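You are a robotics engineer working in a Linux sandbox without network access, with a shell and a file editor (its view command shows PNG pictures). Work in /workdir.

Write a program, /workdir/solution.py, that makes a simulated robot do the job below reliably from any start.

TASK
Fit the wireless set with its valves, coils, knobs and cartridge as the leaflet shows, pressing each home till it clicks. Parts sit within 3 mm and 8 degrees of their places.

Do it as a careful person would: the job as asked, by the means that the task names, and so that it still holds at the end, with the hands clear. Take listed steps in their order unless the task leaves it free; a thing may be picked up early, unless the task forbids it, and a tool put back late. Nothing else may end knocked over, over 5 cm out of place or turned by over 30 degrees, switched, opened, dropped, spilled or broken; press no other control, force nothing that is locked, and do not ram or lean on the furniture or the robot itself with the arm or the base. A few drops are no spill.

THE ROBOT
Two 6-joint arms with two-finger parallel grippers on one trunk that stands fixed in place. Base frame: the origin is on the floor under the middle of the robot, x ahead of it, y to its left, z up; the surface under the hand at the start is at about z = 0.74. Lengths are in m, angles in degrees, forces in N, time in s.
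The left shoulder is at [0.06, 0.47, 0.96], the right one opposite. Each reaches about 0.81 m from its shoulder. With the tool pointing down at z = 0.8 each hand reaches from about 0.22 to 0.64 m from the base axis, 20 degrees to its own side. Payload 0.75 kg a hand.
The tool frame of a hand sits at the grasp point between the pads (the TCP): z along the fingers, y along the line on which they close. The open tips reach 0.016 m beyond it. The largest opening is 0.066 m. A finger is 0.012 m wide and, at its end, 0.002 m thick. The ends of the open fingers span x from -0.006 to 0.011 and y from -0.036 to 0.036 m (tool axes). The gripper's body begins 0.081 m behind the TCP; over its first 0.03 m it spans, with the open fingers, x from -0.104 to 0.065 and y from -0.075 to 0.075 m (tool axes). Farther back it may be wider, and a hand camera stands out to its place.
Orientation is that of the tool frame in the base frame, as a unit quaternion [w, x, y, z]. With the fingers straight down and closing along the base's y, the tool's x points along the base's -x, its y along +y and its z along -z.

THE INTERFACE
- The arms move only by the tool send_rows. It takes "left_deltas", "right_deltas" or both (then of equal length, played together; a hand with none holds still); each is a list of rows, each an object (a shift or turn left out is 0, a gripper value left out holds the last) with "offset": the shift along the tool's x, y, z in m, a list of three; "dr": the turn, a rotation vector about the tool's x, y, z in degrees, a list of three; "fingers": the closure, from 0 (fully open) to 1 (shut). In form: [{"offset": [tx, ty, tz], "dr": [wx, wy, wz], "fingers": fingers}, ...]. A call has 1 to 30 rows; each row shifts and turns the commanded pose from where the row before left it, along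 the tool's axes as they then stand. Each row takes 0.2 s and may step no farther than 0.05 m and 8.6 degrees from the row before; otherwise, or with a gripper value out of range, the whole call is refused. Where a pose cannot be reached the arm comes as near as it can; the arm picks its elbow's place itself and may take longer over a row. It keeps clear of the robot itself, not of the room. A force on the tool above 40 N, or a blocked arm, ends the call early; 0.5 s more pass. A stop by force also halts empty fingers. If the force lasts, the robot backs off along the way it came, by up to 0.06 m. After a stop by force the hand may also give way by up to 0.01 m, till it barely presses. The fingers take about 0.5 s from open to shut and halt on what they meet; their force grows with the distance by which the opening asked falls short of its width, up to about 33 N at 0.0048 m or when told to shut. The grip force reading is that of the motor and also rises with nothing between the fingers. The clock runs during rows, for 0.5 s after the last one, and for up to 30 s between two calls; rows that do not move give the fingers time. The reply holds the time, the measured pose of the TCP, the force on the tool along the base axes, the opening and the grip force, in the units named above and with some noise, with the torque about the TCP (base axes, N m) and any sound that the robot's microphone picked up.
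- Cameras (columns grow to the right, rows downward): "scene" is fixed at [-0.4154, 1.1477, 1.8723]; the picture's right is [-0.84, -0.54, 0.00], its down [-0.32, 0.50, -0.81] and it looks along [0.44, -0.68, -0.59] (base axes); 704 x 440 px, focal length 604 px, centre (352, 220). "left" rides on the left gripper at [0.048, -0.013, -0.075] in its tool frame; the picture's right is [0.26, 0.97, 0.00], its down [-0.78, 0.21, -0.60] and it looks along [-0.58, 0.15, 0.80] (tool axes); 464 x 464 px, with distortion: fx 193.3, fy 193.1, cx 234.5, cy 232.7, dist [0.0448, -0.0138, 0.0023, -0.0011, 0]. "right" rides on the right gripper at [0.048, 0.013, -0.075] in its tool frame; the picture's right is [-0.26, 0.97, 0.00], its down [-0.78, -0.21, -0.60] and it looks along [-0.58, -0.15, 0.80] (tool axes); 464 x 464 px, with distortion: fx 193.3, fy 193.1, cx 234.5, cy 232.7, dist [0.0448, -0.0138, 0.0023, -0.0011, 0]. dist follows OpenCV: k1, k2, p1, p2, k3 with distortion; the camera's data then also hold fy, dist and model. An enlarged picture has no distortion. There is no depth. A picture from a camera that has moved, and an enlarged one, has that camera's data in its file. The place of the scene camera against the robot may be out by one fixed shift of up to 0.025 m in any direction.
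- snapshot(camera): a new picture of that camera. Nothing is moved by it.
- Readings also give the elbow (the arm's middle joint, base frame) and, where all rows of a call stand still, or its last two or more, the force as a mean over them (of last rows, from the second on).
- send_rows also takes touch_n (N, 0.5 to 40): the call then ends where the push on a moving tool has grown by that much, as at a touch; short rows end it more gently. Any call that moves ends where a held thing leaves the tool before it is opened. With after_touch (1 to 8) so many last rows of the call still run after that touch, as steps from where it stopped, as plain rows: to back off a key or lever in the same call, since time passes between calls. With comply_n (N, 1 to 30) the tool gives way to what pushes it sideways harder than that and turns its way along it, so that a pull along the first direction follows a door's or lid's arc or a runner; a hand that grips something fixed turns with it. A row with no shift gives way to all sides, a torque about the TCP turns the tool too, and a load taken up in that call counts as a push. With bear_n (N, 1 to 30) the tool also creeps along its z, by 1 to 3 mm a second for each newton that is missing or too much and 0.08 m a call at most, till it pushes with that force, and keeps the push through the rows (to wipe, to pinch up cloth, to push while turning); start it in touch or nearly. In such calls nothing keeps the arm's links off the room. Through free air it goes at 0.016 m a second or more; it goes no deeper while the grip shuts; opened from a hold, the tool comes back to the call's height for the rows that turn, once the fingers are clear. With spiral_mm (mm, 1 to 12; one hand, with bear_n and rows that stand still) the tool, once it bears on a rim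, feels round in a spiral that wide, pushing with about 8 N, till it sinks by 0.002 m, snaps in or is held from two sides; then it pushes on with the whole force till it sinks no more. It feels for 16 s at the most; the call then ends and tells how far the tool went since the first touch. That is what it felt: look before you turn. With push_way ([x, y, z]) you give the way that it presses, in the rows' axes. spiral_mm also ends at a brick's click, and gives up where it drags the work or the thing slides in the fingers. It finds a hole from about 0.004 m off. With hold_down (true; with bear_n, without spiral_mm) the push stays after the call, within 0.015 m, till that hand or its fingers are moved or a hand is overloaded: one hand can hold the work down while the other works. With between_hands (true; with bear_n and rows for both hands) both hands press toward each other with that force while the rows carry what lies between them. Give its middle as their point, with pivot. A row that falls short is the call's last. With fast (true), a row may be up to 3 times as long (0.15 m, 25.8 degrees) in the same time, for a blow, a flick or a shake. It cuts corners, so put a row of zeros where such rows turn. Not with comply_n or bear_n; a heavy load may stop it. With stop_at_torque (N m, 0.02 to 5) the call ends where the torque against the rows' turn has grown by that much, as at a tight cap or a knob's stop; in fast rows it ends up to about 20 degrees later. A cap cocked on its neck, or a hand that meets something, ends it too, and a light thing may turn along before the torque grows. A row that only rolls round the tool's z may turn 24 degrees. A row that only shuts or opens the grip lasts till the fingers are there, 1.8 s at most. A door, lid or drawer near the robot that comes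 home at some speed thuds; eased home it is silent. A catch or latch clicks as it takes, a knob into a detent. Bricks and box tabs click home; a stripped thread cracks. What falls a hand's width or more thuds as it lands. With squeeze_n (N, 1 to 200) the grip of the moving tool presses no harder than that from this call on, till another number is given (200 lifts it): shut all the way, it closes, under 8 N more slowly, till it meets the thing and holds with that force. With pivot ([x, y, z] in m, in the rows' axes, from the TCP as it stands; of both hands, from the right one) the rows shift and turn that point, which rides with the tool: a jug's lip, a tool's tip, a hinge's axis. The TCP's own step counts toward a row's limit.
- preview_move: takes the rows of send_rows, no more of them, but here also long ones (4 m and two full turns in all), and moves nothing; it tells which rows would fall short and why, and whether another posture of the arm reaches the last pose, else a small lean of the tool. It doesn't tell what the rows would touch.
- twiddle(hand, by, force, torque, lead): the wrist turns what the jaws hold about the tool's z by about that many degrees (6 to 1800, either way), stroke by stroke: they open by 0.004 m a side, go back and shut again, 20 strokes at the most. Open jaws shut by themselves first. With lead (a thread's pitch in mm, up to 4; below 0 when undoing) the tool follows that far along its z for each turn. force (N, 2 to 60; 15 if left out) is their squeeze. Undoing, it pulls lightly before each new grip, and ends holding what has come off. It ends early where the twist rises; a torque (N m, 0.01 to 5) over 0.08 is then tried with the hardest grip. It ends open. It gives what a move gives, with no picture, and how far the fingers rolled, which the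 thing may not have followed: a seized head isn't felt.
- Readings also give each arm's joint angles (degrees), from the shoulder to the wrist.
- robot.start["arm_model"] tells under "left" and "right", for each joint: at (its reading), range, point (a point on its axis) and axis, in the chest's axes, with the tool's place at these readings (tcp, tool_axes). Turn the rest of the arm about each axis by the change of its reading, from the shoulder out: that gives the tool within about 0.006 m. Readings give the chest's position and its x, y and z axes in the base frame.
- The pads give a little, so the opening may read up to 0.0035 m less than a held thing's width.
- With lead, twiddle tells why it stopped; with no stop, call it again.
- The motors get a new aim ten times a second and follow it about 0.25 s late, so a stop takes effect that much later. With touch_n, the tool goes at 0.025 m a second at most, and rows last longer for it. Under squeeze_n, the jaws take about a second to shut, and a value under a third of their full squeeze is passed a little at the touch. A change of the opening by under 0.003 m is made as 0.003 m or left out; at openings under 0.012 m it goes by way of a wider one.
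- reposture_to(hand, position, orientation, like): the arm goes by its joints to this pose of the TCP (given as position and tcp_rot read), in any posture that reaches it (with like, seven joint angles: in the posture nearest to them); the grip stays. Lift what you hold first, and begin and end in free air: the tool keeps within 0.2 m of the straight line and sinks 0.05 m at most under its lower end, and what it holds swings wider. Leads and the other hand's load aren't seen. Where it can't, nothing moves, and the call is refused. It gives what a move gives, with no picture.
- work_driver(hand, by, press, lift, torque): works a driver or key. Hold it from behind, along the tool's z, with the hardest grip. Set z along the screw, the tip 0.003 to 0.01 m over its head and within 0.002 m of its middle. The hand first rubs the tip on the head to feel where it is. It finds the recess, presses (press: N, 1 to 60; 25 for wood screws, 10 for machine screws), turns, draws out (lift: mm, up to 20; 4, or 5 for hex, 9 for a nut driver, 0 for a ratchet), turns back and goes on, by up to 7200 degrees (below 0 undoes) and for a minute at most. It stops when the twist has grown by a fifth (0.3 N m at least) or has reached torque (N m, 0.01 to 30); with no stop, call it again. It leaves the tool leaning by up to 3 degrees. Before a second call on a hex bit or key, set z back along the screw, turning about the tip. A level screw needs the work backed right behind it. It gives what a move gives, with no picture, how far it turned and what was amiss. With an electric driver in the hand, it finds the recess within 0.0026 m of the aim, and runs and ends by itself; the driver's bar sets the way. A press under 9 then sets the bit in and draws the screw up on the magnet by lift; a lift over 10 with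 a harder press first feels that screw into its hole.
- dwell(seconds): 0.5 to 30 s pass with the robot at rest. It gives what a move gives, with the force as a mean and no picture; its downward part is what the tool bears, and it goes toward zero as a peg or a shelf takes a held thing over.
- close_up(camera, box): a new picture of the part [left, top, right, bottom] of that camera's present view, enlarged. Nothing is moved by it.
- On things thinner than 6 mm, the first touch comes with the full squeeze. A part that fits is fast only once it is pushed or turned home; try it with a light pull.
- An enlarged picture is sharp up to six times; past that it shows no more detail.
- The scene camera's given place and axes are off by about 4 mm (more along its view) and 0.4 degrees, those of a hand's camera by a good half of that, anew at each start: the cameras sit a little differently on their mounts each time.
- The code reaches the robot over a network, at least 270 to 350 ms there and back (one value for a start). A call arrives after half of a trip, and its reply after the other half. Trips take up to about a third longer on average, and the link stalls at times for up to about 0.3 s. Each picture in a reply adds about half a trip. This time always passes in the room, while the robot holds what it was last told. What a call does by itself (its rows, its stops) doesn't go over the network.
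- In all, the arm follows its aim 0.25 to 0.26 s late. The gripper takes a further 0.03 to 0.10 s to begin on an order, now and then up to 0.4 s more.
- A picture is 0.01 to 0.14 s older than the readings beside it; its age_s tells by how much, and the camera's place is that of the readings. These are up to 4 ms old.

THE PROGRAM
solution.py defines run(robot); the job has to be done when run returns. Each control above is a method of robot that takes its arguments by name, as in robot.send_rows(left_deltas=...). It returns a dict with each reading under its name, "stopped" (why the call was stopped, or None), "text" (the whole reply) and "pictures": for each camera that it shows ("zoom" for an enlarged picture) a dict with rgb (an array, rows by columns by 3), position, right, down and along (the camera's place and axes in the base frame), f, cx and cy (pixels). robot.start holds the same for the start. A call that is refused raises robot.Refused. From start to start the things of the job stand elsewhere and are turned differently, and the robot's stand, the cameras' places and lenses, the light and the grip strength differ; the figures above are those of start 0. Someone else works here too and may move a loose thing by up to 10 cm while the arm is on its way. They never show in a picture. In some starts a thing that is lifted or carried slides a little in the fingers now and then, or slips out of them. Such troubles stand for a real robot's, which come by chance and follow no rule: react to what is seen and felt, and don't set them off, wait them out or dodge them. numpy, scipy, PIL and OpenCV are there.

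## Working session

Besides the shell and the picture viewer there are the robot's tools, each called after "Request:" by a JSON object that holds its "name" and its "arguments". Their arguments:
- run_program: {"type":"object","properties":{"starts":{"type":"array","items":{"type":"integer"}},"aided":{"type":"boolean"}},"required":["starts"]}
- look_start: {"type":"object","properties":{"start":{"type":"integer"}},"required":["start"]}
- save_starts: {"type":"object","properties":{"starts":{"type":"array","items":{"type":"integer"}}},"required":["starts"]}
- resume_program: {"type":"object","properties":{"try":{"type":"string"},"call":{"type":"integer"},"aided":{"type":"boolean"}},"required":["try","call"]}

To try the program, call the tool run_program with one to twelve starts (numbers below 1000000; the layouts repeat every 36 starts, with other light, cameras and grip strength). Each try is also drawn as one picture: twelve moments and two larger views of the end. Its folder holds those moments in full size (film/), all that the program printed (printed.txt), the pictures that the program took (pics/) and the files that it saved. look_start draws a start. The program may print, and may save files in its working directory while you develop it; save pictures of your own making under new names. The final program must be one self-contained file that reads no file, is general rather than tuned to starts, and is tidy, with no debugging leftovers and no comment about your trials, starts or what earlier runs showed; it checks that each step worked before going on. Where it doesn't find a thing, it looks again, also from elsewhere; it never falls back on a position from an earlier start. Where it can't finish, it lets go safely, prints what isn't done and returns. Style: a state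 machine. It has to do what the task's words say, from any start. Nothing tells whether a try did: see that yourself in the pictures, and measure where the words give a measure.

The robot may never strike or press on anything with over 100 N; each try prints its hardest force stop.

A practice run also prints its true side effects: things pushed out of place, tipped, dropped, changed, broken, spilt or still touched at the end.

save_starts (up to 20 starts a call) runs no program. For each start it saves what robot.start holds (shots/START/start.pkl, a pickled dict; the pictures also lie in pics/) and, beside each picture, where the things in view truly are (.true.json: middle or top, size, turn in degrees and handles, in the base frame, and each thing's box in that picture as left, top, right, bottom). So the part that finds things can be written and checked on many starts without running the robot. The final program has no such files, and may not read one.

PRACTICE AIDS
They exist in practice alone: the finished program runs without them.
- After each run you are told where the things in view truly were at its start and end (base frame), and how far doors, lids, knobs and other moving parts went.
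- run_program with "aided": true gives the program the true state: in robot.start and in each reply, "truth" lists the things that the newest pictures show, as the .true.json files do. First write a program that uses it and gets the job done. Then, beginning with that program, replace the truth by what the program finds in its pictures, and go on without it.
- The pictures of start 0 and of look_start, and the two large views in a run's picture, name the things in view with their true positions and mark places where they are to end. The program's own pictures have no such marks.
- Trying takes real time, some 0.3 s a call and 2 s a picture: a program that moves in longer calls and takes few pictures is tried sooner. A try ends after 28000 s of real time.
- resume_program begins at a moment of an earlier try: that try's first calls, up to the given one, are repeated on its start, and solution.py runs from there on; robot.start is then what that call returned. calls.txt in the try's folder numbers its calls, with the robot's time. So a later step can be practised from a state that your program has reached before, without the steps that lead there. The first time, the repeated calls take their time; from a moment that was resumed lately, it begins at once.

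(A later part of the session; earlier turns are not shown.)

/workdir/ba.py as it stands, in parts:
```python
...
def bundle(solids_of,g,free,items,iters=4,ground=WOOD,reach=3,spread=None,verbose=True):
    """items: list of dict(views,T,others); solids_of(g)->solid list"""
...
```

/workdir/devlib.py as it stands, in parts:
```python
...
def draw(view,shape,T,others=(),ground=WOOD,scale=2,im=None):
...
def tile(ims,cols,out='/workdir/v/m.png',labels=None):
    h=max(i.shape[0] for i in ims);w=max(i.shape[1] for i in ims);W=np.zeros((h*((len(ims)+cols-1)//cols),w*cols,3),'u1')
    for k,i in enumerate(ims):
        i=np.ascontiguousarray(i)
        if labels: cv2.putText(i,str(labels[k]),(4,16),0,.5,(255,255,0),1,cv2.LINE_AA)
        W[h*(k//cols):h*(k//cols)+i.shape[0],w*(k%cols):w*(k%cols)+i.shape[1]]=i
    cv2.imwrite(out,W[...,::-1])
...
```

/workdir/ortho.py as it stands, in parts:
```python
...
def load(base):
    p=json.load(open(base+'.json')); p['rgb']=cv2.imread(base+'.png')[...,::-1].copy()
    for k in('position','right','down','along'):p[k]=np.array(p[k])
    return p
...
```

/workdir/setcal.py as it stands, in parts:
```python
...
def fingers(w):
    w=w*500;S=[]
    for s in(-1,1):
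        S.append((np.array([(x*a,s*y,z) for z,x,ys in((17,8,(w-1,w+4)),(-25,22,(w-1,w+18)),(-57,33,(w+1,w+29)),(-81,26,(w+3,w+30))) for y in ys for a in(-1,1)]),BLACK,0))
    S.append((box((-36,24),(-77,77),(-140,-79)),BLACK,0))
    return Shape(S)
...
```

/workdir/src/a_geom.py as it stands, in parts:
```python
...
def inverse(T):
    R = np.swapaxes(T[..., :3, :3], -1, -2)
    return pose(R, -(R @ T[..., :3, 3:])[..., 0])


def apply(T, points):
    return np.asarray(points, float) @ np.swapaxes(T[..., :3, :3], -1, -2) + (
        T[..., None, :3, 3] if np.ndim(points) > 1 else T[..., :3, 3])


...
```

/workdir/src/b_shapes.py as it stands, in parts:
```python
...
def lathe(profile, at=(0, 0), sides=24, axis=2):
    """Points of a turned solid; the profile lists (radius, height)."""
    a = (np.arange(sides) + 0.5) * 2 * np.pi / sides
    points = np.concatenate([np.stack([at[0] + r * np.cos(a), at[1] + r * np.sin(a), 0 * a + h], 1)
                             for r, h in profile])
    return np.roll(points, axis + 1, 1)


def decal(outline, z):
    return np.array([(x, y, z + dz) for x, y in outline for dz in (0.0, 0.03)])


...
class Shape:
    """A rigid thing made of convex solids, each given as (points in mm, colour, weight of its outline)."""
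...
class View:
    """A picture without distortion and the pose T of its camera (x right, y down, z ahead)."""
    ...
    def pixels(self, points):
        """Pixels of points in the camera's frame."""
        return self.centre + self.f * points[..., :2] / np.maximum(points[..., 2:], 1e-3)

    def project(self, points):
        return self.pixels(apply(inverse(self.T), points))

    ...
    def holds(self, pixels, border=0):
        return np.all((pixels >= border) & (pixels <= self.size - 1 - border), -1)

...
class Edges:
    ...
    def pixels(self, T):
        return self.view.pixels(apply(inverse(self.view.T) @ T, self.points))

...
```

```bash
cd /workdir && for f in devlib.py ba.py setcal.py setcal2.py armcal.py t.py src/e2.py src/e4.py ortho.py mont.py; do echo "#### $f"; cat $f; done; ls runs runs/005_start2 runs/005_start2/pics v; cat shots/0/pics/*scene.true.json 2>/dev/null | head -c 2500; ls shots/0 shots/0/pics
```

```text
#### devlib.py
import sys,pickle,glob,json
sys.path.insert(0,'/workdir/src')
import numpy as np
np.set_printoptions(precision=3,suppress=True,linewidth=170)
exec(open('/workdir/src/a_geom.py').read()); exec(open('/workdir/src/b_shapes.py').read())
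def draw(view,shape,T,others=(),ground=WOOD,scale=2,im=None):
    if im is None: im=cv2.resize(view.rgb,None,fx=scale,fy=scale,interpolation=cv2.INTER_CUBIC)
    e=Edges(view,shape,T,others,ground)
    if len(e.points)<2: return im
    at,sure=e.search(T,2.5);p=e.pixels(T)
    for a,b,s in zip(p,at,sure):
        ok=s>.3 and np.linalg.norm(a-b)<1.5
        x,y=((a+.5)*scale).astype(int)
        im[max(y-1,0):y+1,max(x-1,0):x+1]=(0,255,255) if ok else (255,0,255)
    return im
def tile(ims,cols,out='/workdir/v/m.png',labels=None):
    h=max(i.shape[0] for i in ims);w=max(i.shape[1] for i in ims);W=np.zeros((h*((len(ims)+cols-1)//cols),w*cols,3),'u1')
    for k,i in enumerate(ims):
        i=np.ascontiguousarray(i)
        if labels: cv2.putText(i,str(labels[k]),(4,16),0,.5,(255,255,0),1,cv2.LINE_AA)
        W[h*(k//cols):h*(k//cols)+i.shape[0],w*(k%cols):w*(k%cols)+i.shape[1]]=i
    cv2.imwrite(out,W[...,::-1])
def log(run): return pickle.load(open(f'/workdir/runs/{run}/log.pkl','rb'))
def tool_pose(r,s): return pose(Rotation.from_quat(np.roll(r[s+'_tcp_rot'],-1)).as_matrix(),r[s+'_position'])
#### ba.py
from devlib import *
def bundle(solids_of,g,free,items,iters=4,ground=WOOD,reach=3,spread=None,verbose=True):
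    """items: list of dict(views,T,others); solids_of(g)->solid list"""
    g=dict(g)
    def boxes(g): return np.array([(np.min(p,0),np.max(p,0)) for p,_,_ in solids_of(g)])*MM
    for it in range(iters):
        sh=Shape(solids_of(g));B=boxes(g);Bs=[boxes({**g,k:g[k]+.01}) for k in free]
        H=np.eye(len(free))*1e-1;b=np.zeros(len(free));sup=[]
        for d in items:
            f=Fit(d['views'],sh,d.get('guess',d['T']),spread or [.02]*3+[.08]*3,d['others'],d.get('ground',ground),reach=.003,start=d['T']);d['T']=f.T;d['sup']=f.support;sup.append(f.support)
            if f.support<.55 and it>0 or f.support<.4: continue
            Js=[];ms=[];ws=[]
            for e in f.edges:
                at,sure=e.search(f.T,reach)
                M=np.sum((e.pixels(f.T@from_step(np.vstack([np.zeros(6),1e-5*np.eye(6)])))-at)*e.normals,-1);m=M[0];J=list((M[1:]-m)/1e-5)
                P0=e.points;u=(P0-B[e.owner,0])/np.maximum(B[e.owner,1]-B[e.owner,0],1e-9)
                for B2 in Bs:
                    e.points=B2[e.owner,0]+u*(B2[e.owner,1]-B2[e.owner,0]);J.append((np.sum((e.pixels(f.T)-at)*e.normals,-1)-m)/.01)
                e.points=P0;Js.append(np.array(J));ms.append(m);ws.append(sure*e.weights/(1+(m/1.2)**2)**2)
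            J=np.concatenate(Js,1);m=np.concatenate(ms);w=np.concatenate(ws)
            A=(J*w)@J.T;c=(J*w)@m;A[:6,:6]+=np.diag(1/np.array(spread or [.02]*3+[.08]*3)**2);K=A[6:,:6]@np.linalg.inv(A[:6,:6])
            H+=A[6:,6:]-K@A[:6,6:];b+=c[6:]-K@c[:6]
        dx=-np.linalg.solve(H,b)
        for k,x in zip(free,dx): g[k]=round(float(g[k]+x),2)
        if verbose: print(it,'sup %.3f'%np.mean(sup),{k:g[k] for k in free} if it>=iters-2 else '')
    print('sd',dict(zip(free,np.sqrt(np.diag(np.linalg.inv(H))).round(2).tolist())))
    return g
#### setcal.py
from devlib import *
G0=dict(zp=62,hx=178,hy=93,cz=76,vz=74,cw=11,cl=19,vw=18,cy=48,vy=52,rx=-155,gx=-105,v0=-20,v1=55,v2=130,cp=9,vp=7,hr=2.3,tx=105,ty0=-6,ty1=-14,tw=4.5)
def setshape(g):
    g=type('G',(),g);S=[(box((-184,184),(-99,99),(8,g.zp-2)),CASE,0),(box((-190,190),(-105,105),(0,8)),CASE,0),(box((-g.hx,g.hx),(-g.hy,g.hy),(g.zp-.1,g.zp)),PANEL,.3)]
    for x,c in((g.rx,RED),(g.gx,GREEN)):
        S.append((box((x-g.cw,x+g.cw),(g.cy-g.cl,g.cy+g.cl),(g.zp,g.cz)),c,1))
        S+=[(dot((x,g.cy+d),g.hr,g.cz),HOLE,1) for d in(-g.cp,g.cp)]
    for x in(g.v0,g.v1,g.v2):
        S.append((box((x-g.vw,x+g.vw),(g.vy-g.vw,g.vy+g.vw),(g.zp,g.vz)),IVORY,1))
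        S+=[(dot((x+a,g.vy+b),g.hr,g.vz),HOLE,1) for a in(-g.vp,g.vp) for b in(-g.vp,g.vp)]
    for x in(-g.tx,g.tx): S.append((decal([(x-g.tw,g.ty0),(x+g.tw,g.ty0),(x,g.ty1)],g.zp),IVORY,1))
    return Shape(S)
def fingers(w):
    w=w*500;S=[]
    for s in(-1,1):
        S.append((np.array([(x*a,s*y,z) for z,x,ys in((17,8,(w-1,w+4)),(-25,22,(w-1,w+18)),(-57,33,(w+1,w+29)),(-81,26,(w+3,w+30))) for y in ys for a in(-1,1)]),BLACK,0))
    S.append((box((-36,24),(-77,77),(-140,-79)),BLACK,0))
    return Shape(S)
if __name__=='__main__':
    import time
    sh=setshape(G0);F=fingers(.066);ims=[];lab=[];D=[]
    for run in('007_start4','007_start5','007_start8'):
        L=log(run);S=L[0]['S']
        for e in L:
            if e['kind']!='pic':continue
            v=View(e['pic']);P=tool_pose(e['r'],e['side']);t=time.time()
            T,sc=slide_onto(v,sh,S,.025,[(F,P)])
            f=Fit([v],sh,S,[.02]*3+[.08]*3,[(F,P)],reach=.008,start=T)
            f=Fit([v],sh,S,[.02]*3+[.08]*3,[(F,P)],reach=.004,start=f.T)
            D.append((run,e,v,P,f.T,f.support,S))
            ims.append(draw(v,sh,f.T,[(F,P)],scale=1));lab.append('%.2f %d %.2f %.1fs'%(f.support,f.count,sc,time.time()-t))
    print(lab);pickle.dump([(a,b,c,d,e,f) for a,b,_,c,d,e,f in D],open('cal.pkl','wb'))
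    tile(ims[::10][:12],4,labels=lab[::10])
#### setcal2.py
from ba import *
import setcal
from setcal import fingers
G=dict(zp=62,hx=178,hy=93,cz=76,vz=74,cw=11,cl=19,vw=18,cy=48,vy=52,rx=-155,gx=-105,v0=-20,v1=55,v2=130,cp=9,vp=7,hr=2.3,tx=105,ty0=-6,ty1=-14,tw=4.5,ox=0,oy=0,cb=62,vb=62,hz=0,
 sy=-45,sr=9,sh=65,pr=3.2,st=84,s2=81,tx0=0)
def solids(g):
    g=type('G',(),g);S=[(box((-184,184),(-99,99),(8,g.zp-2)),CASE,0),(box((-190,190),(-105,105),(0,8)),CASE,0),(box((g.ox-g.hx,g.ox+g.hx),(g.oy-g.hy,g.oy+g.hy),(g.zp-.1,g.zp)),PANEL,.3)]
    for x,c in((g.rx,RED),(g.gx,GREEN)):
        S.append((box((x-g.cw,x+g.cw),(g.cy-g.cl,g.cy+g.cl),(g.cb,g.cz)),c,1))
        S+=[(dot((x,g.cy+d),g.hr,g.cz+g.hz),HOLE,1) for d in(-g.cp,g.cp)]
    for x in(g.v0,g.v1,g.v2):
        S.append((box((x-g.vw,x+g.vw),(g.vy-g.vw,g.vy+g.vw),(g.vb,g.vz)),IVORY,1))
        S+=[(dot((x+a,g.vy+b),g.hr,g.vz+g.hz),HOLE,1) for a in(-g.vp,g.vp) for b in(-g.vp,g.vp)]
    for x in(-g.tx+g.tx0,g.tx+g.tx0):
        S.append((decal([(x-g.tw,g.ty0),(x+g.tw,g.ty0),(x,g.ty1)],g.zp),IVORY,1))
        S.append((lathe([(g.sr,g.zp),(g.sr,g.sh)],(x,g.sy)),BRASS,.5))
        S.append((lathe([(g.pr,g.sh),(g.pr,g.s2),(g.pr*.55,g.st)],(x,g.sy),12),BRASS,.5))
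    return S
F=fingers(.066)
D=pickle.load(open('cal.pkl','rb'))
items=[dict(views=[View(e['pic'])],T=T,others=[(F,P)]) for run,e,P,T,s,S in D]
free=[k for k in G if k not in('zp','v0','v2','vy','hz','s2')]

#### armcal.py
from devlib import *
SH={'left':np.array([.06,.47,.96]),'right':np.array([.06,-.47,.96])}
def loads(sh,q):
    T,e,w,ax=links(sh,q)
    C=np.stack([sh+(e-sh)*.7,e+(w-e)*.55,apply(T,np.array([-.02,0,-.115]))],-2);m=np.array([.79,.73,.72])
    piv=np.stack([0*e+sh,0*e+sh,e,w,w,w],-2);mask=np.array([[1,1,1],[1,1,1],[0,1,1],[0,0,1],[0,0,1],[0,0,1]])
    mom=np.cross(C[...,None,:,:]-piv[...,:,None,:],[0,0,-9.81])*(m*mask)[...,None]
    return np.sum(mom.sum(-2)*ax,-1)
def getdata(fn,thr=.8):
    D=pickle.load(open(fn,'rb'));out={}
    for i,(run,e,P,T,s,S) in enumerate(D):
        v=View(e['pic']);out.setdefault((run,e['side']),[]).append(dict(i=i,P=P,cam=v.T,M=inverse(v.T)@T,sup=s,S=S,wide=e['tag']=='wide'))
    for k,L in out.items():
        C=from_step(np.mean([to_step(inverse(d['P'])@d['cam']) for d in L],0))
        for d in L: d['C']=C;d['q']=solve(SH[k[1]],d['cam']@inverse(C))
    return out
def predict(sh,q,C,x,mode,shared):
    t=loads(sh,q);dq=x[:6]*DEG+0*q
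    if mode>=1: dq=dq+x[15:21]*DEG*t/np.array([1,4,2,.3,.6,.15])
    if mode>=2: dq=dq+x[21:27]*DEG*np.tanh(t/(shared*np.array([1,1,1,1,1,1])))
    return forward(sh,q+dq)@C@from_step(x[6:12]*np.r_[[MM]*3,[DEG]*3])
if __name__=='__main__':
  out=getdata(sys.argv[1])
  for mode in(0,1,2):
    print('mode',mode)
    for k,L in out.items():
        L=[d for d in L if d['sup']>.8 and d['wide']];q=np.array([d['q'] for d in L]);M=np.array([d['M'] for d in L]);C=L[0]['C'];S=L[0]['S']@shift(y=-.002)
        def err(x):
            S2=S@from_step(np.r_[x[12:14]*MM,x[27]*MM,0,0,x[14]*DEG])
            E=to_step(inverse(predict(SH[k[1]],q,C,x,mode,.03))@S2@inverse(M));return E/np.r_[[MM]*3,[DEG]*3]
        sig=np.r_[[3]*6,[2]*3,[.3]*3,.4,.4,.3,[2]*12,3]
        r=least_squares(lambda x:np.r_[(err(x)/np.r_[[.5]*3,[.2]*3]).ravel(),x/sig],np.zeros(28),loss='soft_l1');x=r.x
        print(k,len(L),'raw',np.sqrt((err(0*x)**2).mean(0)).round(1),'res',np.sqrt((err(x)**2).mean(0)).round(2))
        if mode: print('   off',x[:6].round(1),'cam',x[6:12].round(1),'sag',x[15:21].round(1),'play',x[21:27].round(1),'dz',x[27].round(1))
#### t.py
from devlib import *
from armcal import SH,loads
SG={'left':np.array([-1,1,1,-1,1,-1.]),'right':np.ones(6)}
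for run in('004_start2','007_start4','007_start5','007_start8'):
  L=log(run)
  for s in SH:
    E=[];TAU=[];DQ=[];G=[];prev=None
    M=[e for e in L if e['kind']=='move' and e['side']==s]
    for k,e in enumerate(M):
        r=e['r'];q=np.delete(r[s+'_joint angles'],2)*DEG*SG[s];qc=solve(SH[s],e['cmd'])
        if np.abs(qc-q).max()>.05:continue
        T,el,w,ax=links(SH[s],q);piv=np.array([SH[s],SH[s],el,w,w,w])
        J=np.c_[np.cross(ax,T[:3,3]-piv),ax]
        E.append((qc-q)/DEG);TAU.append(J@np.r_[r[s+'_wrist_force'],r[s+'_wrist_torque']]);DQ.append((qc-prev)/DEG if prev is not None else 0*q);prev=qc;G.append(loads(SH[s],q))
    E,TAU,DQ,G=map(np.array,(E,TAU,DQ,G))
    print(run,s,'K',np.array([np.polyfit(E[:,j]*DEG,TAU[:,j],1)[0] for j in range(6)]).round(0),'corr',np.array([np.corrcoef(E[:,j],TAU[:,j])[0,1] for j in range(6)]).round(2))
    if run[2]=='7':
        for nm,sg in(('up',1),('dn',-1)): print('    ',nm,np.array([E[DQ[:,j]*sg>2,j].mean() for j in range(6)]).round(2),np.array([E[DQ[:,j]*sg>2,j].std() for j in range(6)]).round(2))
    else: print('    ',np.percentile(E,[3,97],axis=0).round(2).tolist())
#### src/e2.py
def zoomat(A,X,size,tag):
    p=dict(A.last['pictures']) if 0 else None
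    P=A.pose()
    sg=-1 if A.side=='left' else 1
    C=np.array([[-sg*.2588,.9659,0],[-.7762,-sg*.208,-.5953],[-.575,-sg*.154,.8035]]).T
    Tc=P@mk(C,[.048,sg*.013,-.075]); x=(inv(Tc)@np.append(X,1))[:3]
    u=234+193*x[0]/x[2];v=233+193*x[1]/x[2];h=193*size/x[2]/2
    A.look([int(max(0,u-h)),int(max(0,v-h)),int(min(464,u+h)),int(min(464,v+h))],tag=tag)
def view(A,X,tilt,yaw,dist,size,tag,off=0.045):
    # tool tilted outward by tilt (toward heading yaw), target lies ahead of and to the camera side of the TCP
    R=rv([0,0,yaw])@rv([0,-tilt,0])@DOWN
    T=mk(R,np.array(X)-R@np.array([off,0,dist]))
    U=A.cmd.copy();U[2,3]=max(U[2,3],0.93);A.go(U,quiet=True)
    U=T.copy();U[2,3]=max(U[2,3],0.93);A.go(U,quiet=True)
    A.go(T);zoomat(A,X,size,tag)
def run(robot):
    L=Arm(robot,'left');R=Arm(robot,'right')
    view(L,[.451,.088,.751],0,0,.05,.09,'knob')
    view(L,[.451,.088,.751],40,-45,.05,.09,'knob',off=0.02)
    view(L,[.347,.101,.749],0,0,.05,.12,'coil')
    view(L,[.347,.101,.749],35,-50,.06,.12,'coil',off=0.02)
    view(L,[.39,-.12,.815],35,-60,.04,.05,'spindle',off=0.01)
    view(L,[.49,-.115,.815],35,-60,.04,.08,'clip',off=0.01)
    L.go(mk(L.cmd[:3,:3],L.cmd[:3,3]+[0,0,.08]));L.go(mk(DOWN,[.3,.3,1.0]))
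    view(R,[.432,-.327,.758],0,0,.07,.15,'valve')
    view(R,[.367,-.448,.758],0,0,.07,.15,'valve')
    view(R,[.331,-.389,.758],0,0,.07,.15,'valve')
    view(R,[.331,-.389,.758],35,20,.07,.15,'valve',off=0.01)
    view(R,[.57,-.333,.746],20,0,.06,.08,'cart',off=0.02)
    view(R,[.49,-.115,.815],30,10,.04,.08,'clip',off=0.01)
    view(R,[.49,-.115,.815],0,0,.04,.08,'clip')
    view(R,[.39,-.12,.815],30,10,.04,.05,'spindle',off=0.01)
    view(R,[.39,-.12,.815],0,0,.04,.05,'spindle')
    view(R,[.44,-.21,.82],30,10,.04,.07,'vsock',off=0.01)
    view(R,[.44,-.21,.82],0,0,.04,.07,'vsock')
    view(R,[.60,-.21,.82],30,10,.05,.1,'csock',off=0.01)
    save()
#### src/e4.py
def run(robot):
    rng=np.random.default_rng(1)
    st=[t for t in robot.start['truth'] if t['name']=='wireless set'][0]
    S=mk(rv([0,0,st['yaw']]),st['centre'][:2]+[.74]);LOG.append(dict(kind='set',S=S))
    arms={s:Arm(robot,s) for s in('left','right')}
    park={'left':np.radians([10,-20,95,0,100,0]),'right':np.radians([-10,-20,95,0,100,0])}
    for s in arms: jgo(arms[s],park[s])
    G=np.array([[0,.036,.016],[0,-.036,.016],[.068,0,-.083],[-.104,.025,-.111],[-.104,-.025,-.111],[.022,.075,-.081],[.022,-.075,-.081],[-.022,.075,-.081],[-.022,-.075,-.081],[0,0,-.2]])
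    def ok(s,q):
        P=apply(fk(s,q),G)
        return (P[...,2]>.865).all() and (P[...,0]<.58+(P[...,2]-.74)*.3).all() and ((P[...,0]>.2)|(P[...,2]>.9)).all()
    for s,A in arms.items():
        n=0
        while n<16:
            X=apply(S,[rng.uniform(-.16,.14),rng.uniform(-.05,.06),.065])
            R=rot(2,rng.uniform(-np.pi,np.pi))@rot(1,-rng.uniform(-.3,1.0))@DOWN@rot(2,rng.normal()*.3)
            T=mk(R,X-R@np.array([rng.uniform(-.02,.03),0,rng.uniform(.06,.16)]))
            q=ik(s,T)
            if joint_margin(q)<0 or q[4]>1.8:continue
            q0=ik(s,A.cmd)
            if not ok(s,q0+np.linspace(0,1,30)[:,None]*(q-q0)):continue
            pre=[]
            jgo(A,q);A.r.dwell(seconds=.5);A.last=A.send([{}])
            A.look([0,0,464,464],tag='wide');n+=1
            if n%3==0: A.look([130,30,340,240],tag='zoom')
        jgo(A,np.r_[ik(s,A.cmd)[0],park[s][1:]]);jgo(A,park[s])
    save()
#### ortho.py
import numpy as np, json, cv2
def load(base):
    p=json.load(open(base+'.json')); p['rgb']=cv2.imread(base+'.png')[...,::-1].copy()
    for k in('position','right','down','along'):p[k]=np.array(p[k])
    return p
def ortho(p,T,x0,x1,y0,y1,res,z):
    X,Y=np.meshgrid(np.arange(x0,x1,res),np.arange(y1,y0,-res));P=np.stack([X,Y,0*X+z],-1)@T[:3,:3].T+T[:3,3]-p['position']
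    d=P@p['along'];u=p['cx']-.5+p['f']*(P@p['right'])/d;v=p['cy']-.5+p['f']*(P@p['down'])/d
    return cv2.remap(p['rgb'],u.astype('f4'),v.astype('f4'),cv2.INTER_CUBIC)
#### mont.py
import sys
from PIL import Image, ImageDraw
def mont(files,out,cols=3,scale=1.0,label=True):
    ims=[Image.open(f).convert('RGB') for f in files]
    if scale!=1: ims=[i.resize((int(i.width*scale),int(i.height*scale)),Image.LANCZOS) for i in ims]
    w=max(i.width for i in ims);h=max(i.height for i in ims)
    rows=(len(ims)+cols-1)//cols
    W=Image.new('RGB',(w*cols,h*rows))
    for k,i in enumerate(ims):
        if label: ImageDraw.Draw(i).text((3,3),files[k].split('/')[-1],fill=(0,255,255))
        W.paste(i,(w*(k%cols),h*(k//cols)))
    W.save(out)
if __name__=='__main__':
    mont(sys.argv[4:],sys.argv[1],int(sys.argv[2]),float(sys.argv[3]))
runs:
003_start2
004_start2
005_start2
006_start2
007_start4
007_start5
007_start8

runs/005_start2:
calls.txt
film
film.png
log.pkl
pics
printed.txt
solution.py

runs/005_start2/pics:
000_left.json
000_left.png
000_right.json
000_right.png
000_scene.json
000_scene.png
004_zoom.json
004_zoom.png
010_zoom.json
010_zoom.png
015_zoom.json
015_zoom.png
020_zoom.json
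020_zoom.png
025_zoom.json
025_zoom.png
030_zoom.json
030_zoom.png
038_zoom.json
038_zoom.png
043_zoom.json
043_zoom.png
048_zoom.json
048_zoom.png
053_zoom.json
053_zoom.png
058_zoom.json
058_zoom.png
063_zoom.json
063_zoom.png
068_zoom.json
068_zoom.png
073_zoom.json
073_zoom.png
078_zoom.json
078_zoom.png
083_zoom.json
083_zoom.png
088_zoom.json
088_zoom.png
092_zoom.json
092_zoom.png

v:
lay.png
lay0.png
lay1.png
m.png
m0.png
m2.png
{"time_s": 0.0, "things": [{"name": "wireless set", "centre": [0.414, -0.041, 0.782], "size": [0.38, 0.21, 0.084], "yaw": -94.0, "tilt": 0, "foot_top_z": [0.74, 0.824], "box": [263, 183, 394, 278]}, {"name": "radio valve", "centre": [0.676, -0.481, 0.758], "size": [0.038, 0.038, 0.1], "yaw": -41.0, "tilt": 86, "foot_top_z": [0.732, 0.783], "box": [339, 139, 353, 149]}, {"name": "radio valve", "centre": [0.403, -0.458, 0.758], "size": [0.038, 0.038, 0.1], "yaw": -50.0, "tilt": 86, "foot_top_z": [0.732, 0.783], "box": [387, 163, 416, 173]}, {"name": "radio valve", "centre": [0.462, -0.536, 0.758], "size": [0.038, 0.038, 0.1], "yaw": -84.0, "tilt": 86, "foot_top_z": [0.732, 0.783], "box": [388, 146, 409, 161]}, {"name": "red coil", "centre": [0.325, 0.384, 0.749], "size": [0.018, 0.051, 0.08], "yaw": 5.0, "tilt": 91, "foot_top_z": [0.739, 0.759], "box": [249, 318, 280, 340]}, {"name": "green coil", "centre": [0.579, 0.129, 0.749], "size": [0.018, 0.051, 0.08], "yaw": -155.0, "tilt": 91, "foot_top_z": [0.739, 0.759], "box": [238, 234, 266, 249]}, {"name": "tuning knob", "centre": [0.373, 0.22, 0.751], "size": [0.056, 0.056, 0.023], "yaw": 179.0, "tilt": 0, "foot_top_z": [0.74, 0.763], "box": [279, 277, 300, 294]}, {"name": "tuning knob", "centre": [0.242, 0.245, 0.751], "size": [0.056, 0.056, 0.023], "yaw": -23.0, "tilt": 0, "foot_top_z": [0.74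, 0.763]}, {"name": "yellow cartridge", "centre": [0.34, -0.265, 0.746], "size": [0.046, 0.012, 0.012], "yaw": -13.0, "tilt": 0, "foot_top_z": [0.74, 0.752]}, {"name": "coil block", "centre": [0.495, 0.264, 0.752], "size": [0.15, 0.08, 0.025], "yaw": -90.0, "tilt": 0, "foot_top_z": [0.74, 0.765], "box": [214, 253, 273, 301]}, {"name": "cartridge rest", "centre": [0.38, -0.346, 0.746], "size": [0.03, 0.05, 0.012], "yaw": -90.0, "tilt": 0, "foot_top_z": [0.74, 0.752], "box": [382, 183, 399, 193]}]}shots/0:
pics
start.pkl

shots/0/pics:
000_left.json
000_left.png
000_left.true.json
000_right.json
000_right.png
000_right.true.json
000_scene.json
000_scene.png
000_scene.true.json
```

View /workdir/v/lay.png

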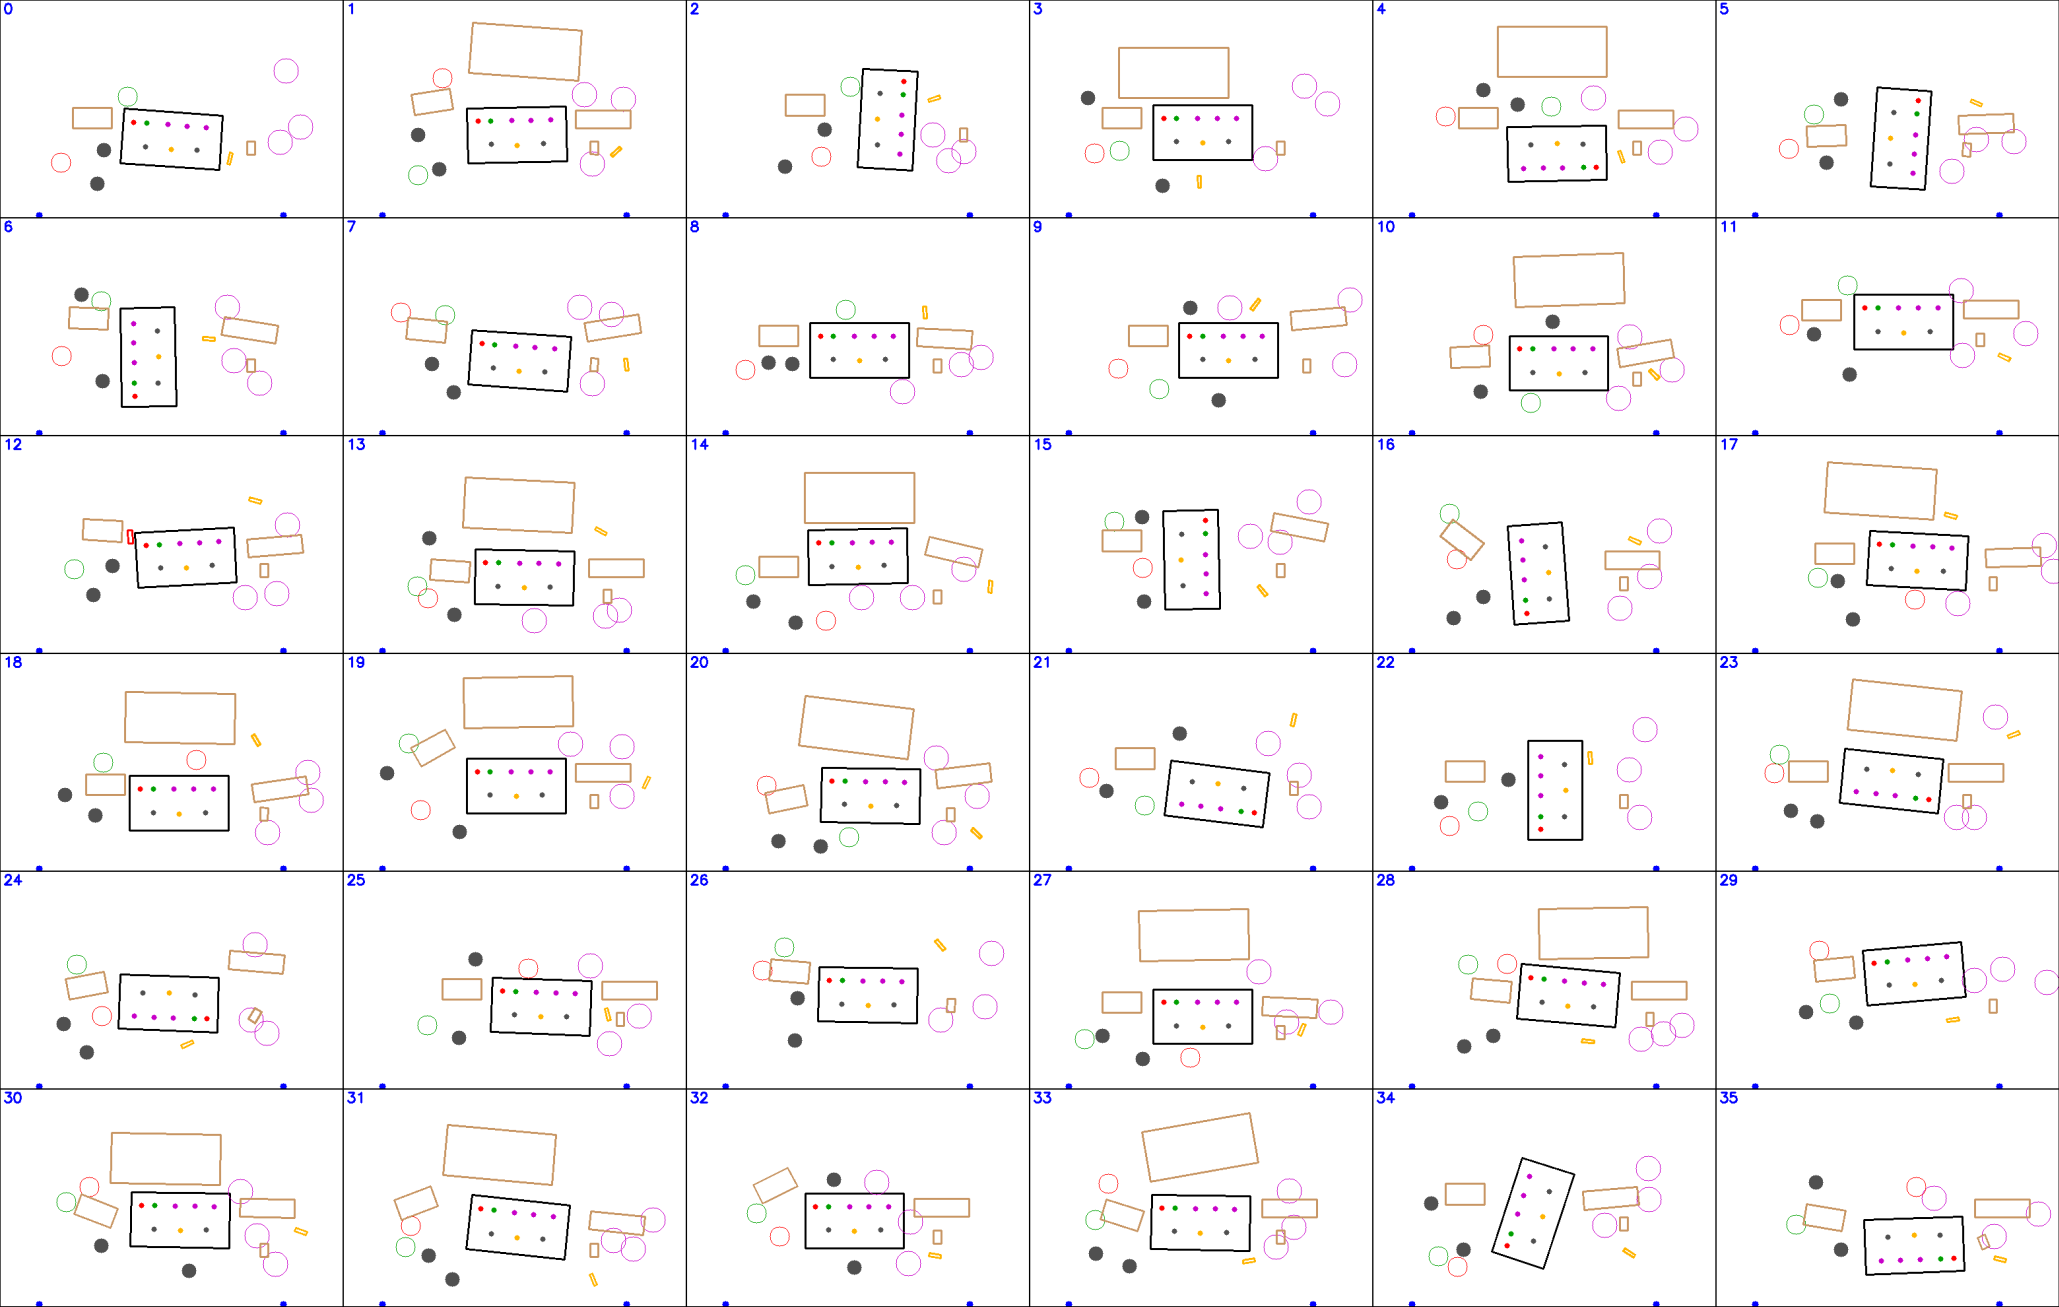

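View /workdir/start0/pics/000_scene.png

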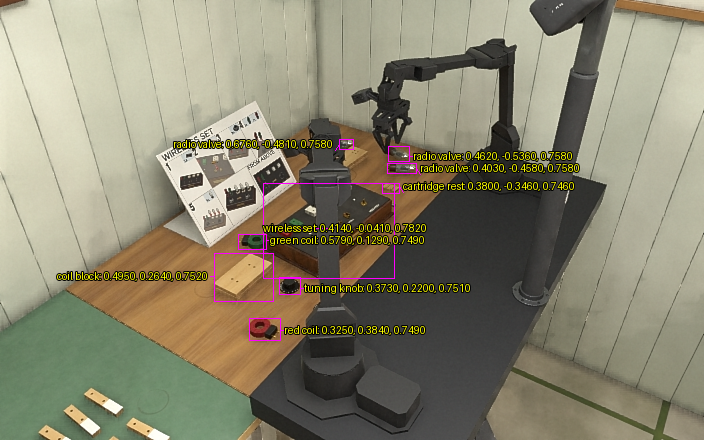

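```bash
cd /workdir && P=runs/005_start2/pics; python mont.py v/m.png 4 1.0 $P/004_zoom.png $P/010_zoom.png $P/015_zoom.png $P/020_zoom.png $P/038_zoom.png $P/043_zoom.png $P/048_zoom.png $P/053_zoom.png $P/058_zoom.png $P/030_zoom.png $P/063_zoom.png $P/068_zoom.png; python -c "
from PIL import Image;print(Image.open('v/m.png').size)"
```

```text
(1856, 1392)
```

View /workdir/v/m.png

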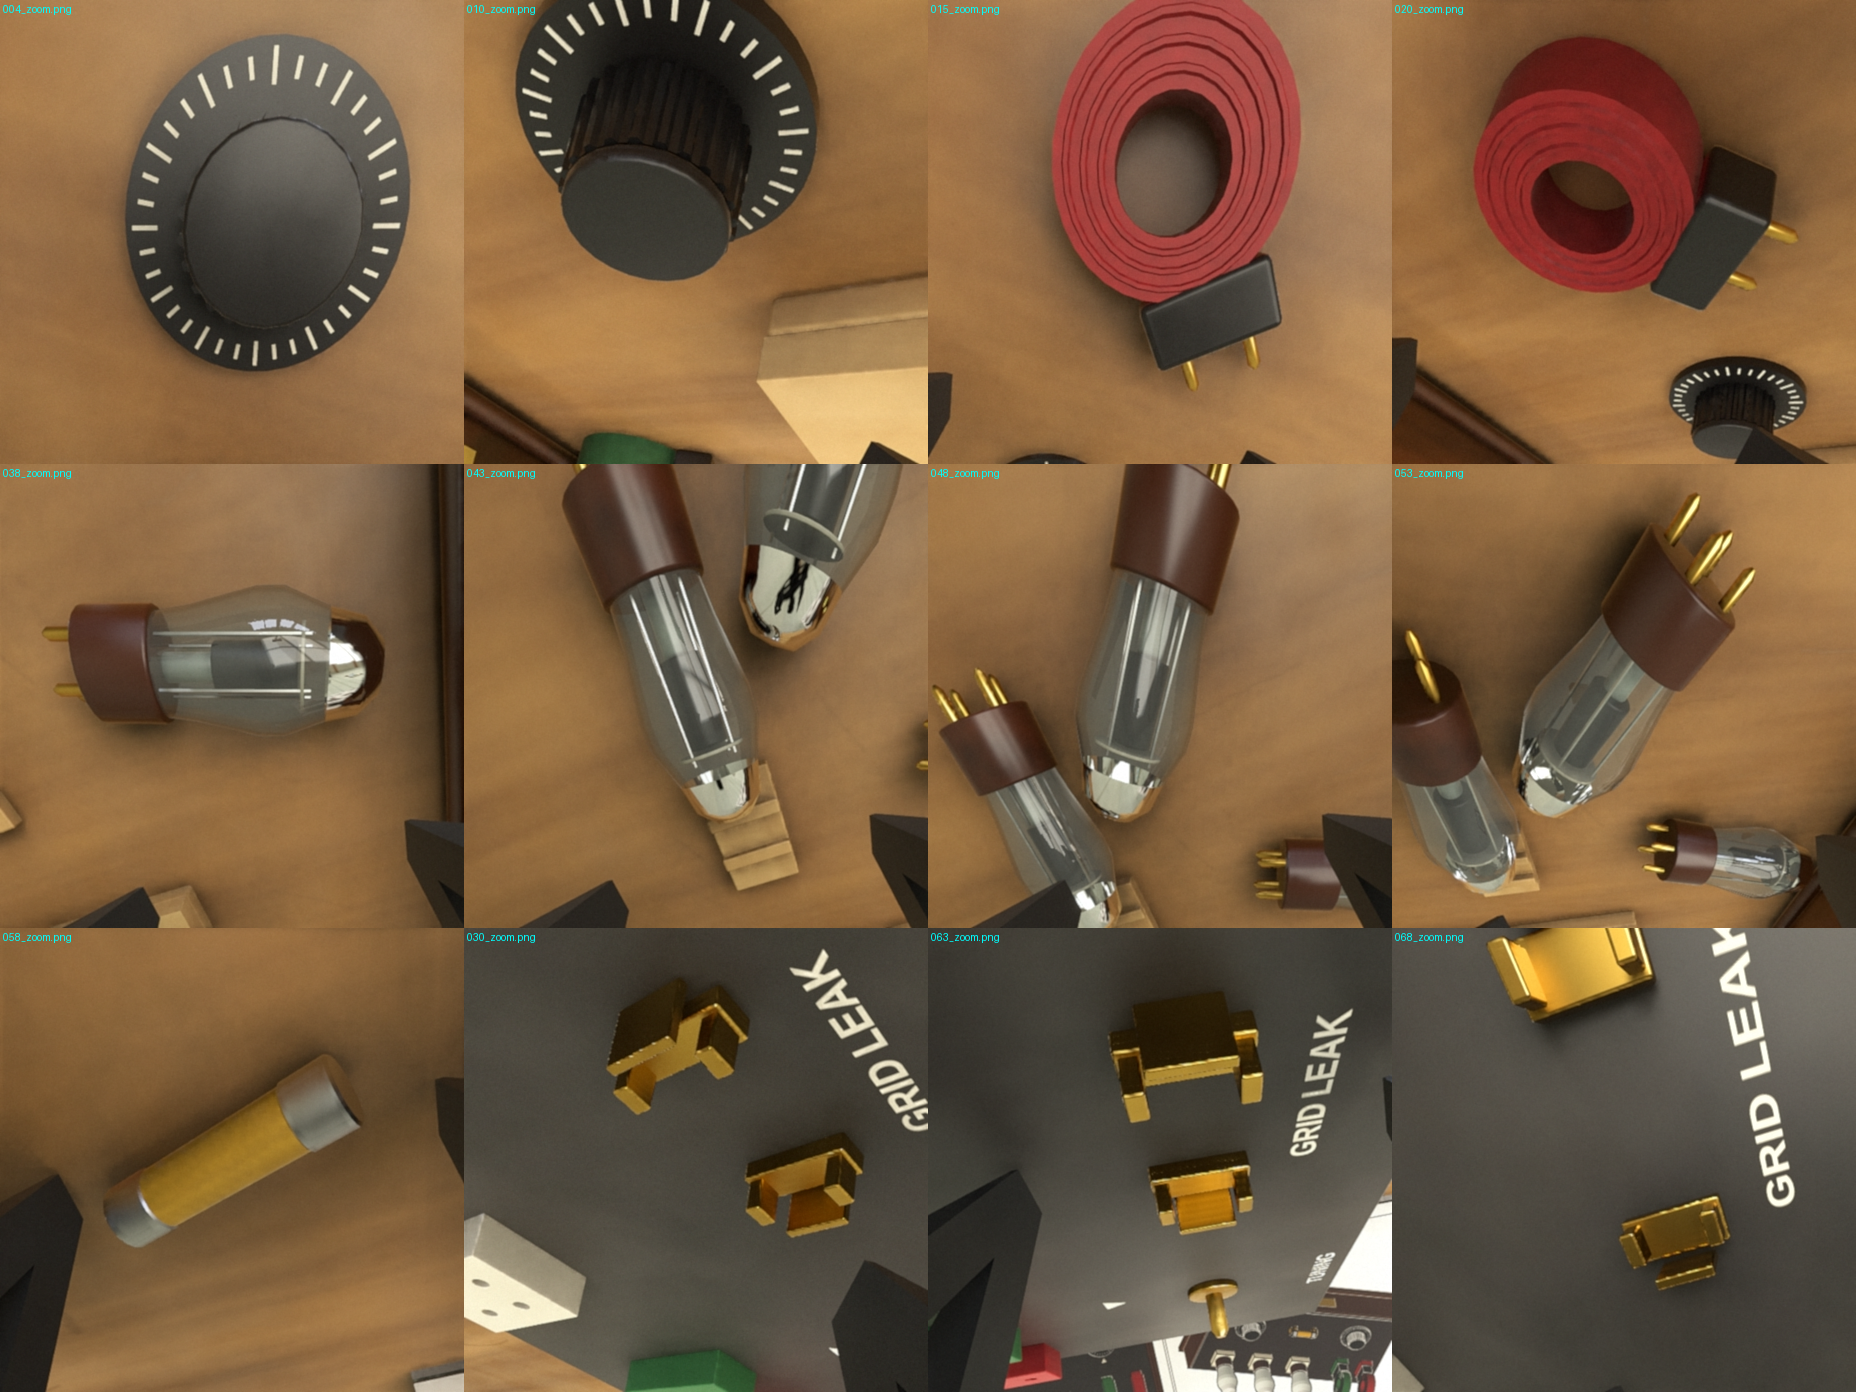

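```bash
cd /workdir && cat > clipcal.py <<'E'
from ba import *
from setcal import fingers
G=dict(zp=62,hx=177.7,hy=92.7,cz=74.3,vz=74,cw=11,cl=19,vw=18,cy=47,vy=52,rx=-152,gx=-103,v0=-20,v1=55,v2=130,cp=9,vp=7,hr=2.1,tx=105,ty0=-4.6,ty1=-12.5,tw=4.5,ox=0,oy=2,cb=62,vb=62,hz=0,
 sy=-43,sr=9,sh=65,pr=3.0,st=84,s2=81,tx0=0,
 kx=0,ky=-43,b0=13,b1=23,by=10,bz=65,p0=15,p1=21,pi=6.5,po=9,pz=76,e0=24,e1=26,ey=6,ez=76)
def solids(g):
    g=type('G',(),g);S=[(box((-184,184),(-99,99),(8,g.zp-2)),CASE,0),(box((-190,190),(-105,105),(0,8)),CASE,0),(box((g.ox-g.hx,g.ox+g.hx),(g.oy-g.hy,g.oy+g.hy),(g.zp-.1,g.zp)),PANEL,.3)]
    for x,c in((g.rx,RED),(g.gx,GREEN)):
        S.append((box((x-g.cw,x+g.cw),(g.cy-g.cl,g.cy+g.cl),(g.cb,g.cz)),c,1))
        S+=[(dot((x,g.cy+d),g.hr,g.cz+g.hz),HOLE,1) for d in(-g.cp,g.cp)]
    for x in(g.v0,g.v1,g.v2):
        S.append((box((x-g.vw,x+g.vw),(g.vy-g.vw,g.vy+g.vw),(g.vb,g.vz)),IVORY,1))
        S+=[(dot((x+a,g.vy+b),g.hr,g.vz+g.hz),HOLE,1) for a in(-g.vp,g.vp) for b in(-g.vp,g.vp)]
    for x in(-g.tx+g.tx0,g.tx+g.tx0):
        S.append((decal([(x-g.tw,g.ty0),(x+g.tw,g.ty0),(x,g.ty1)],g.zp),IVORY,1))
        S.append((lathe([(g.sr,g.zp),(g.sr,g.sh)],(x,g.sy)),BRASS,.5))
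        S.append((lathe([(g.pr,g.sh),(g.pr,g.s2),(g.pr*.55,g.st)],(x,g.sy),12),BRASS,.5))
    for s in(-1,1):
        S.append((box((g.kx+s*g.b0,g.kx+s*g.b1),(g.ky-g.by,g.ky+g.by),(g.zp,g.bz)),BRASS,.5))
        for t in(-1,1): S.append((box((g.kx+s*g.p0,g.kx+s*g.p1),(g.ky+t*g.pi,g.ky+t*g.po),(g.bz,g.pz)),BRASS,.5))
        S.append((box((g.kx+s*g.e0,g.kx+s*g.e1),(g.ky-g.ey,g.ky+g.ey),(g.zp,g.ez)),BRASS,.5))
    return S
if __name__=='__main__':
    F=fingers(.066)
    D=pickle.load(open('cal3.pkl','rb'))
    items=[dict(views=[View(e['pic'])],T=T,others=[(F,P)]) for run,e,P,T,s,S in D if s>.75]
    def sc(d):
        v=d['views'][0];X=apply(inverse(v.T)@d['T'],[0,-.043,.07]);return v.f/X[2]*v.holds(v.pixels(X),40)
    items=sorted([d for d in items if sc(d)>0],key=sc,reverse=True)[:50];print([int(sc(d)) for d in items])
    G=bundle(solids,G,'kx ky b0 b1 by bz p0 p1 pi po pz e0 e1 ey ez sy st sh'.split(),items,iters=8,reach=4)
    sh=Shape(solids(G));ims=[]
    for d in items[:6]:
        v=d['views'][0];u=(v.project(apply(d['T'],[0,-.043,.07]))*4).astype(int);im=np.pad(draw(v,sh,d['T'],d['others'],scale=4),((250,250),(250,250),(0,0)));ims.append(im[u[1]:u[1]+500,u[0]:u[0]+500])
    tile(ims,3)
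E
time python clipcal.py
```

```text
[3957, 3616, 2940, 2785, 2768, 2650, 2496, 2461, 2418, 2383, 2209, 2146, 1910, 1804, 1784, 1720, 1659, 1635, 1591, 1522, 1515, 1500, 1434, 1430, 1428, 1377, 1361, 1350, 1326, 1321, 1276, 1273, 1262, 1261, 1256, 1225, 1218, 1216, 1211, 1202, 1197, 1196, 1193, 1188, 1147, 1137, 1130, 1121, 1121, 1118]
0 sup 0.842 
1 sup 0.872 
2 sup 0.882 
3 sup 0.886 
4 sup 0.888 
5 sup 0.891 
6 sup 0.889 {'kx': -0.07, 'ky': -42.92, 'b0': 14.59, 'b1': 22.67, 'by': 9.82, 'bz': 65.59, 'p0': 15.82, 'p1': 21.38, 'pi': 6.44, 'po': 9.35, 'pz': 72.14, 'e0': 24.63, 'e1': 26.42, 'ey': 5.61, 'ez': 72.8, 'sy': -42.93, 'st': 79.72, 'sh': 64.18}
7 sup 0.889 {'kx': -0.07, 'ky': -42.91, 'b0': 14.59, 'b1': 22.67, 'by': 9.82, 'bz': 65.58, 'p0': 15.81, 'p1': 21.39, 'pi': 6.44, 'po': 9.35, 'pz': 72.08, 'e0': 24.64, 'e1': 26.42, 'ey': 5.61, 'ez': 72.75, 'sy': -42.93, 'st': 79.72, 'sh': 64.18}
sd {'kx': 0.03, 'ky': 0.03, 'b0': 0.03, 'b1': 0.04, 'by': 0.03, 'bz': 0.08, 'p0': 0.06, 'p1': 0.06, 'pi': 0.06, 'po': 0.03, 'pz': 0.08, 'e0': 0.05, 'e1': 0.03, 'ey': 0.04, 'ez': 0.1, 'sy': 0.04, 'st': 3.16, 'sh': 0.1}
real	0m15.023s
user	0m28.361s
sys	0m0.418s
```

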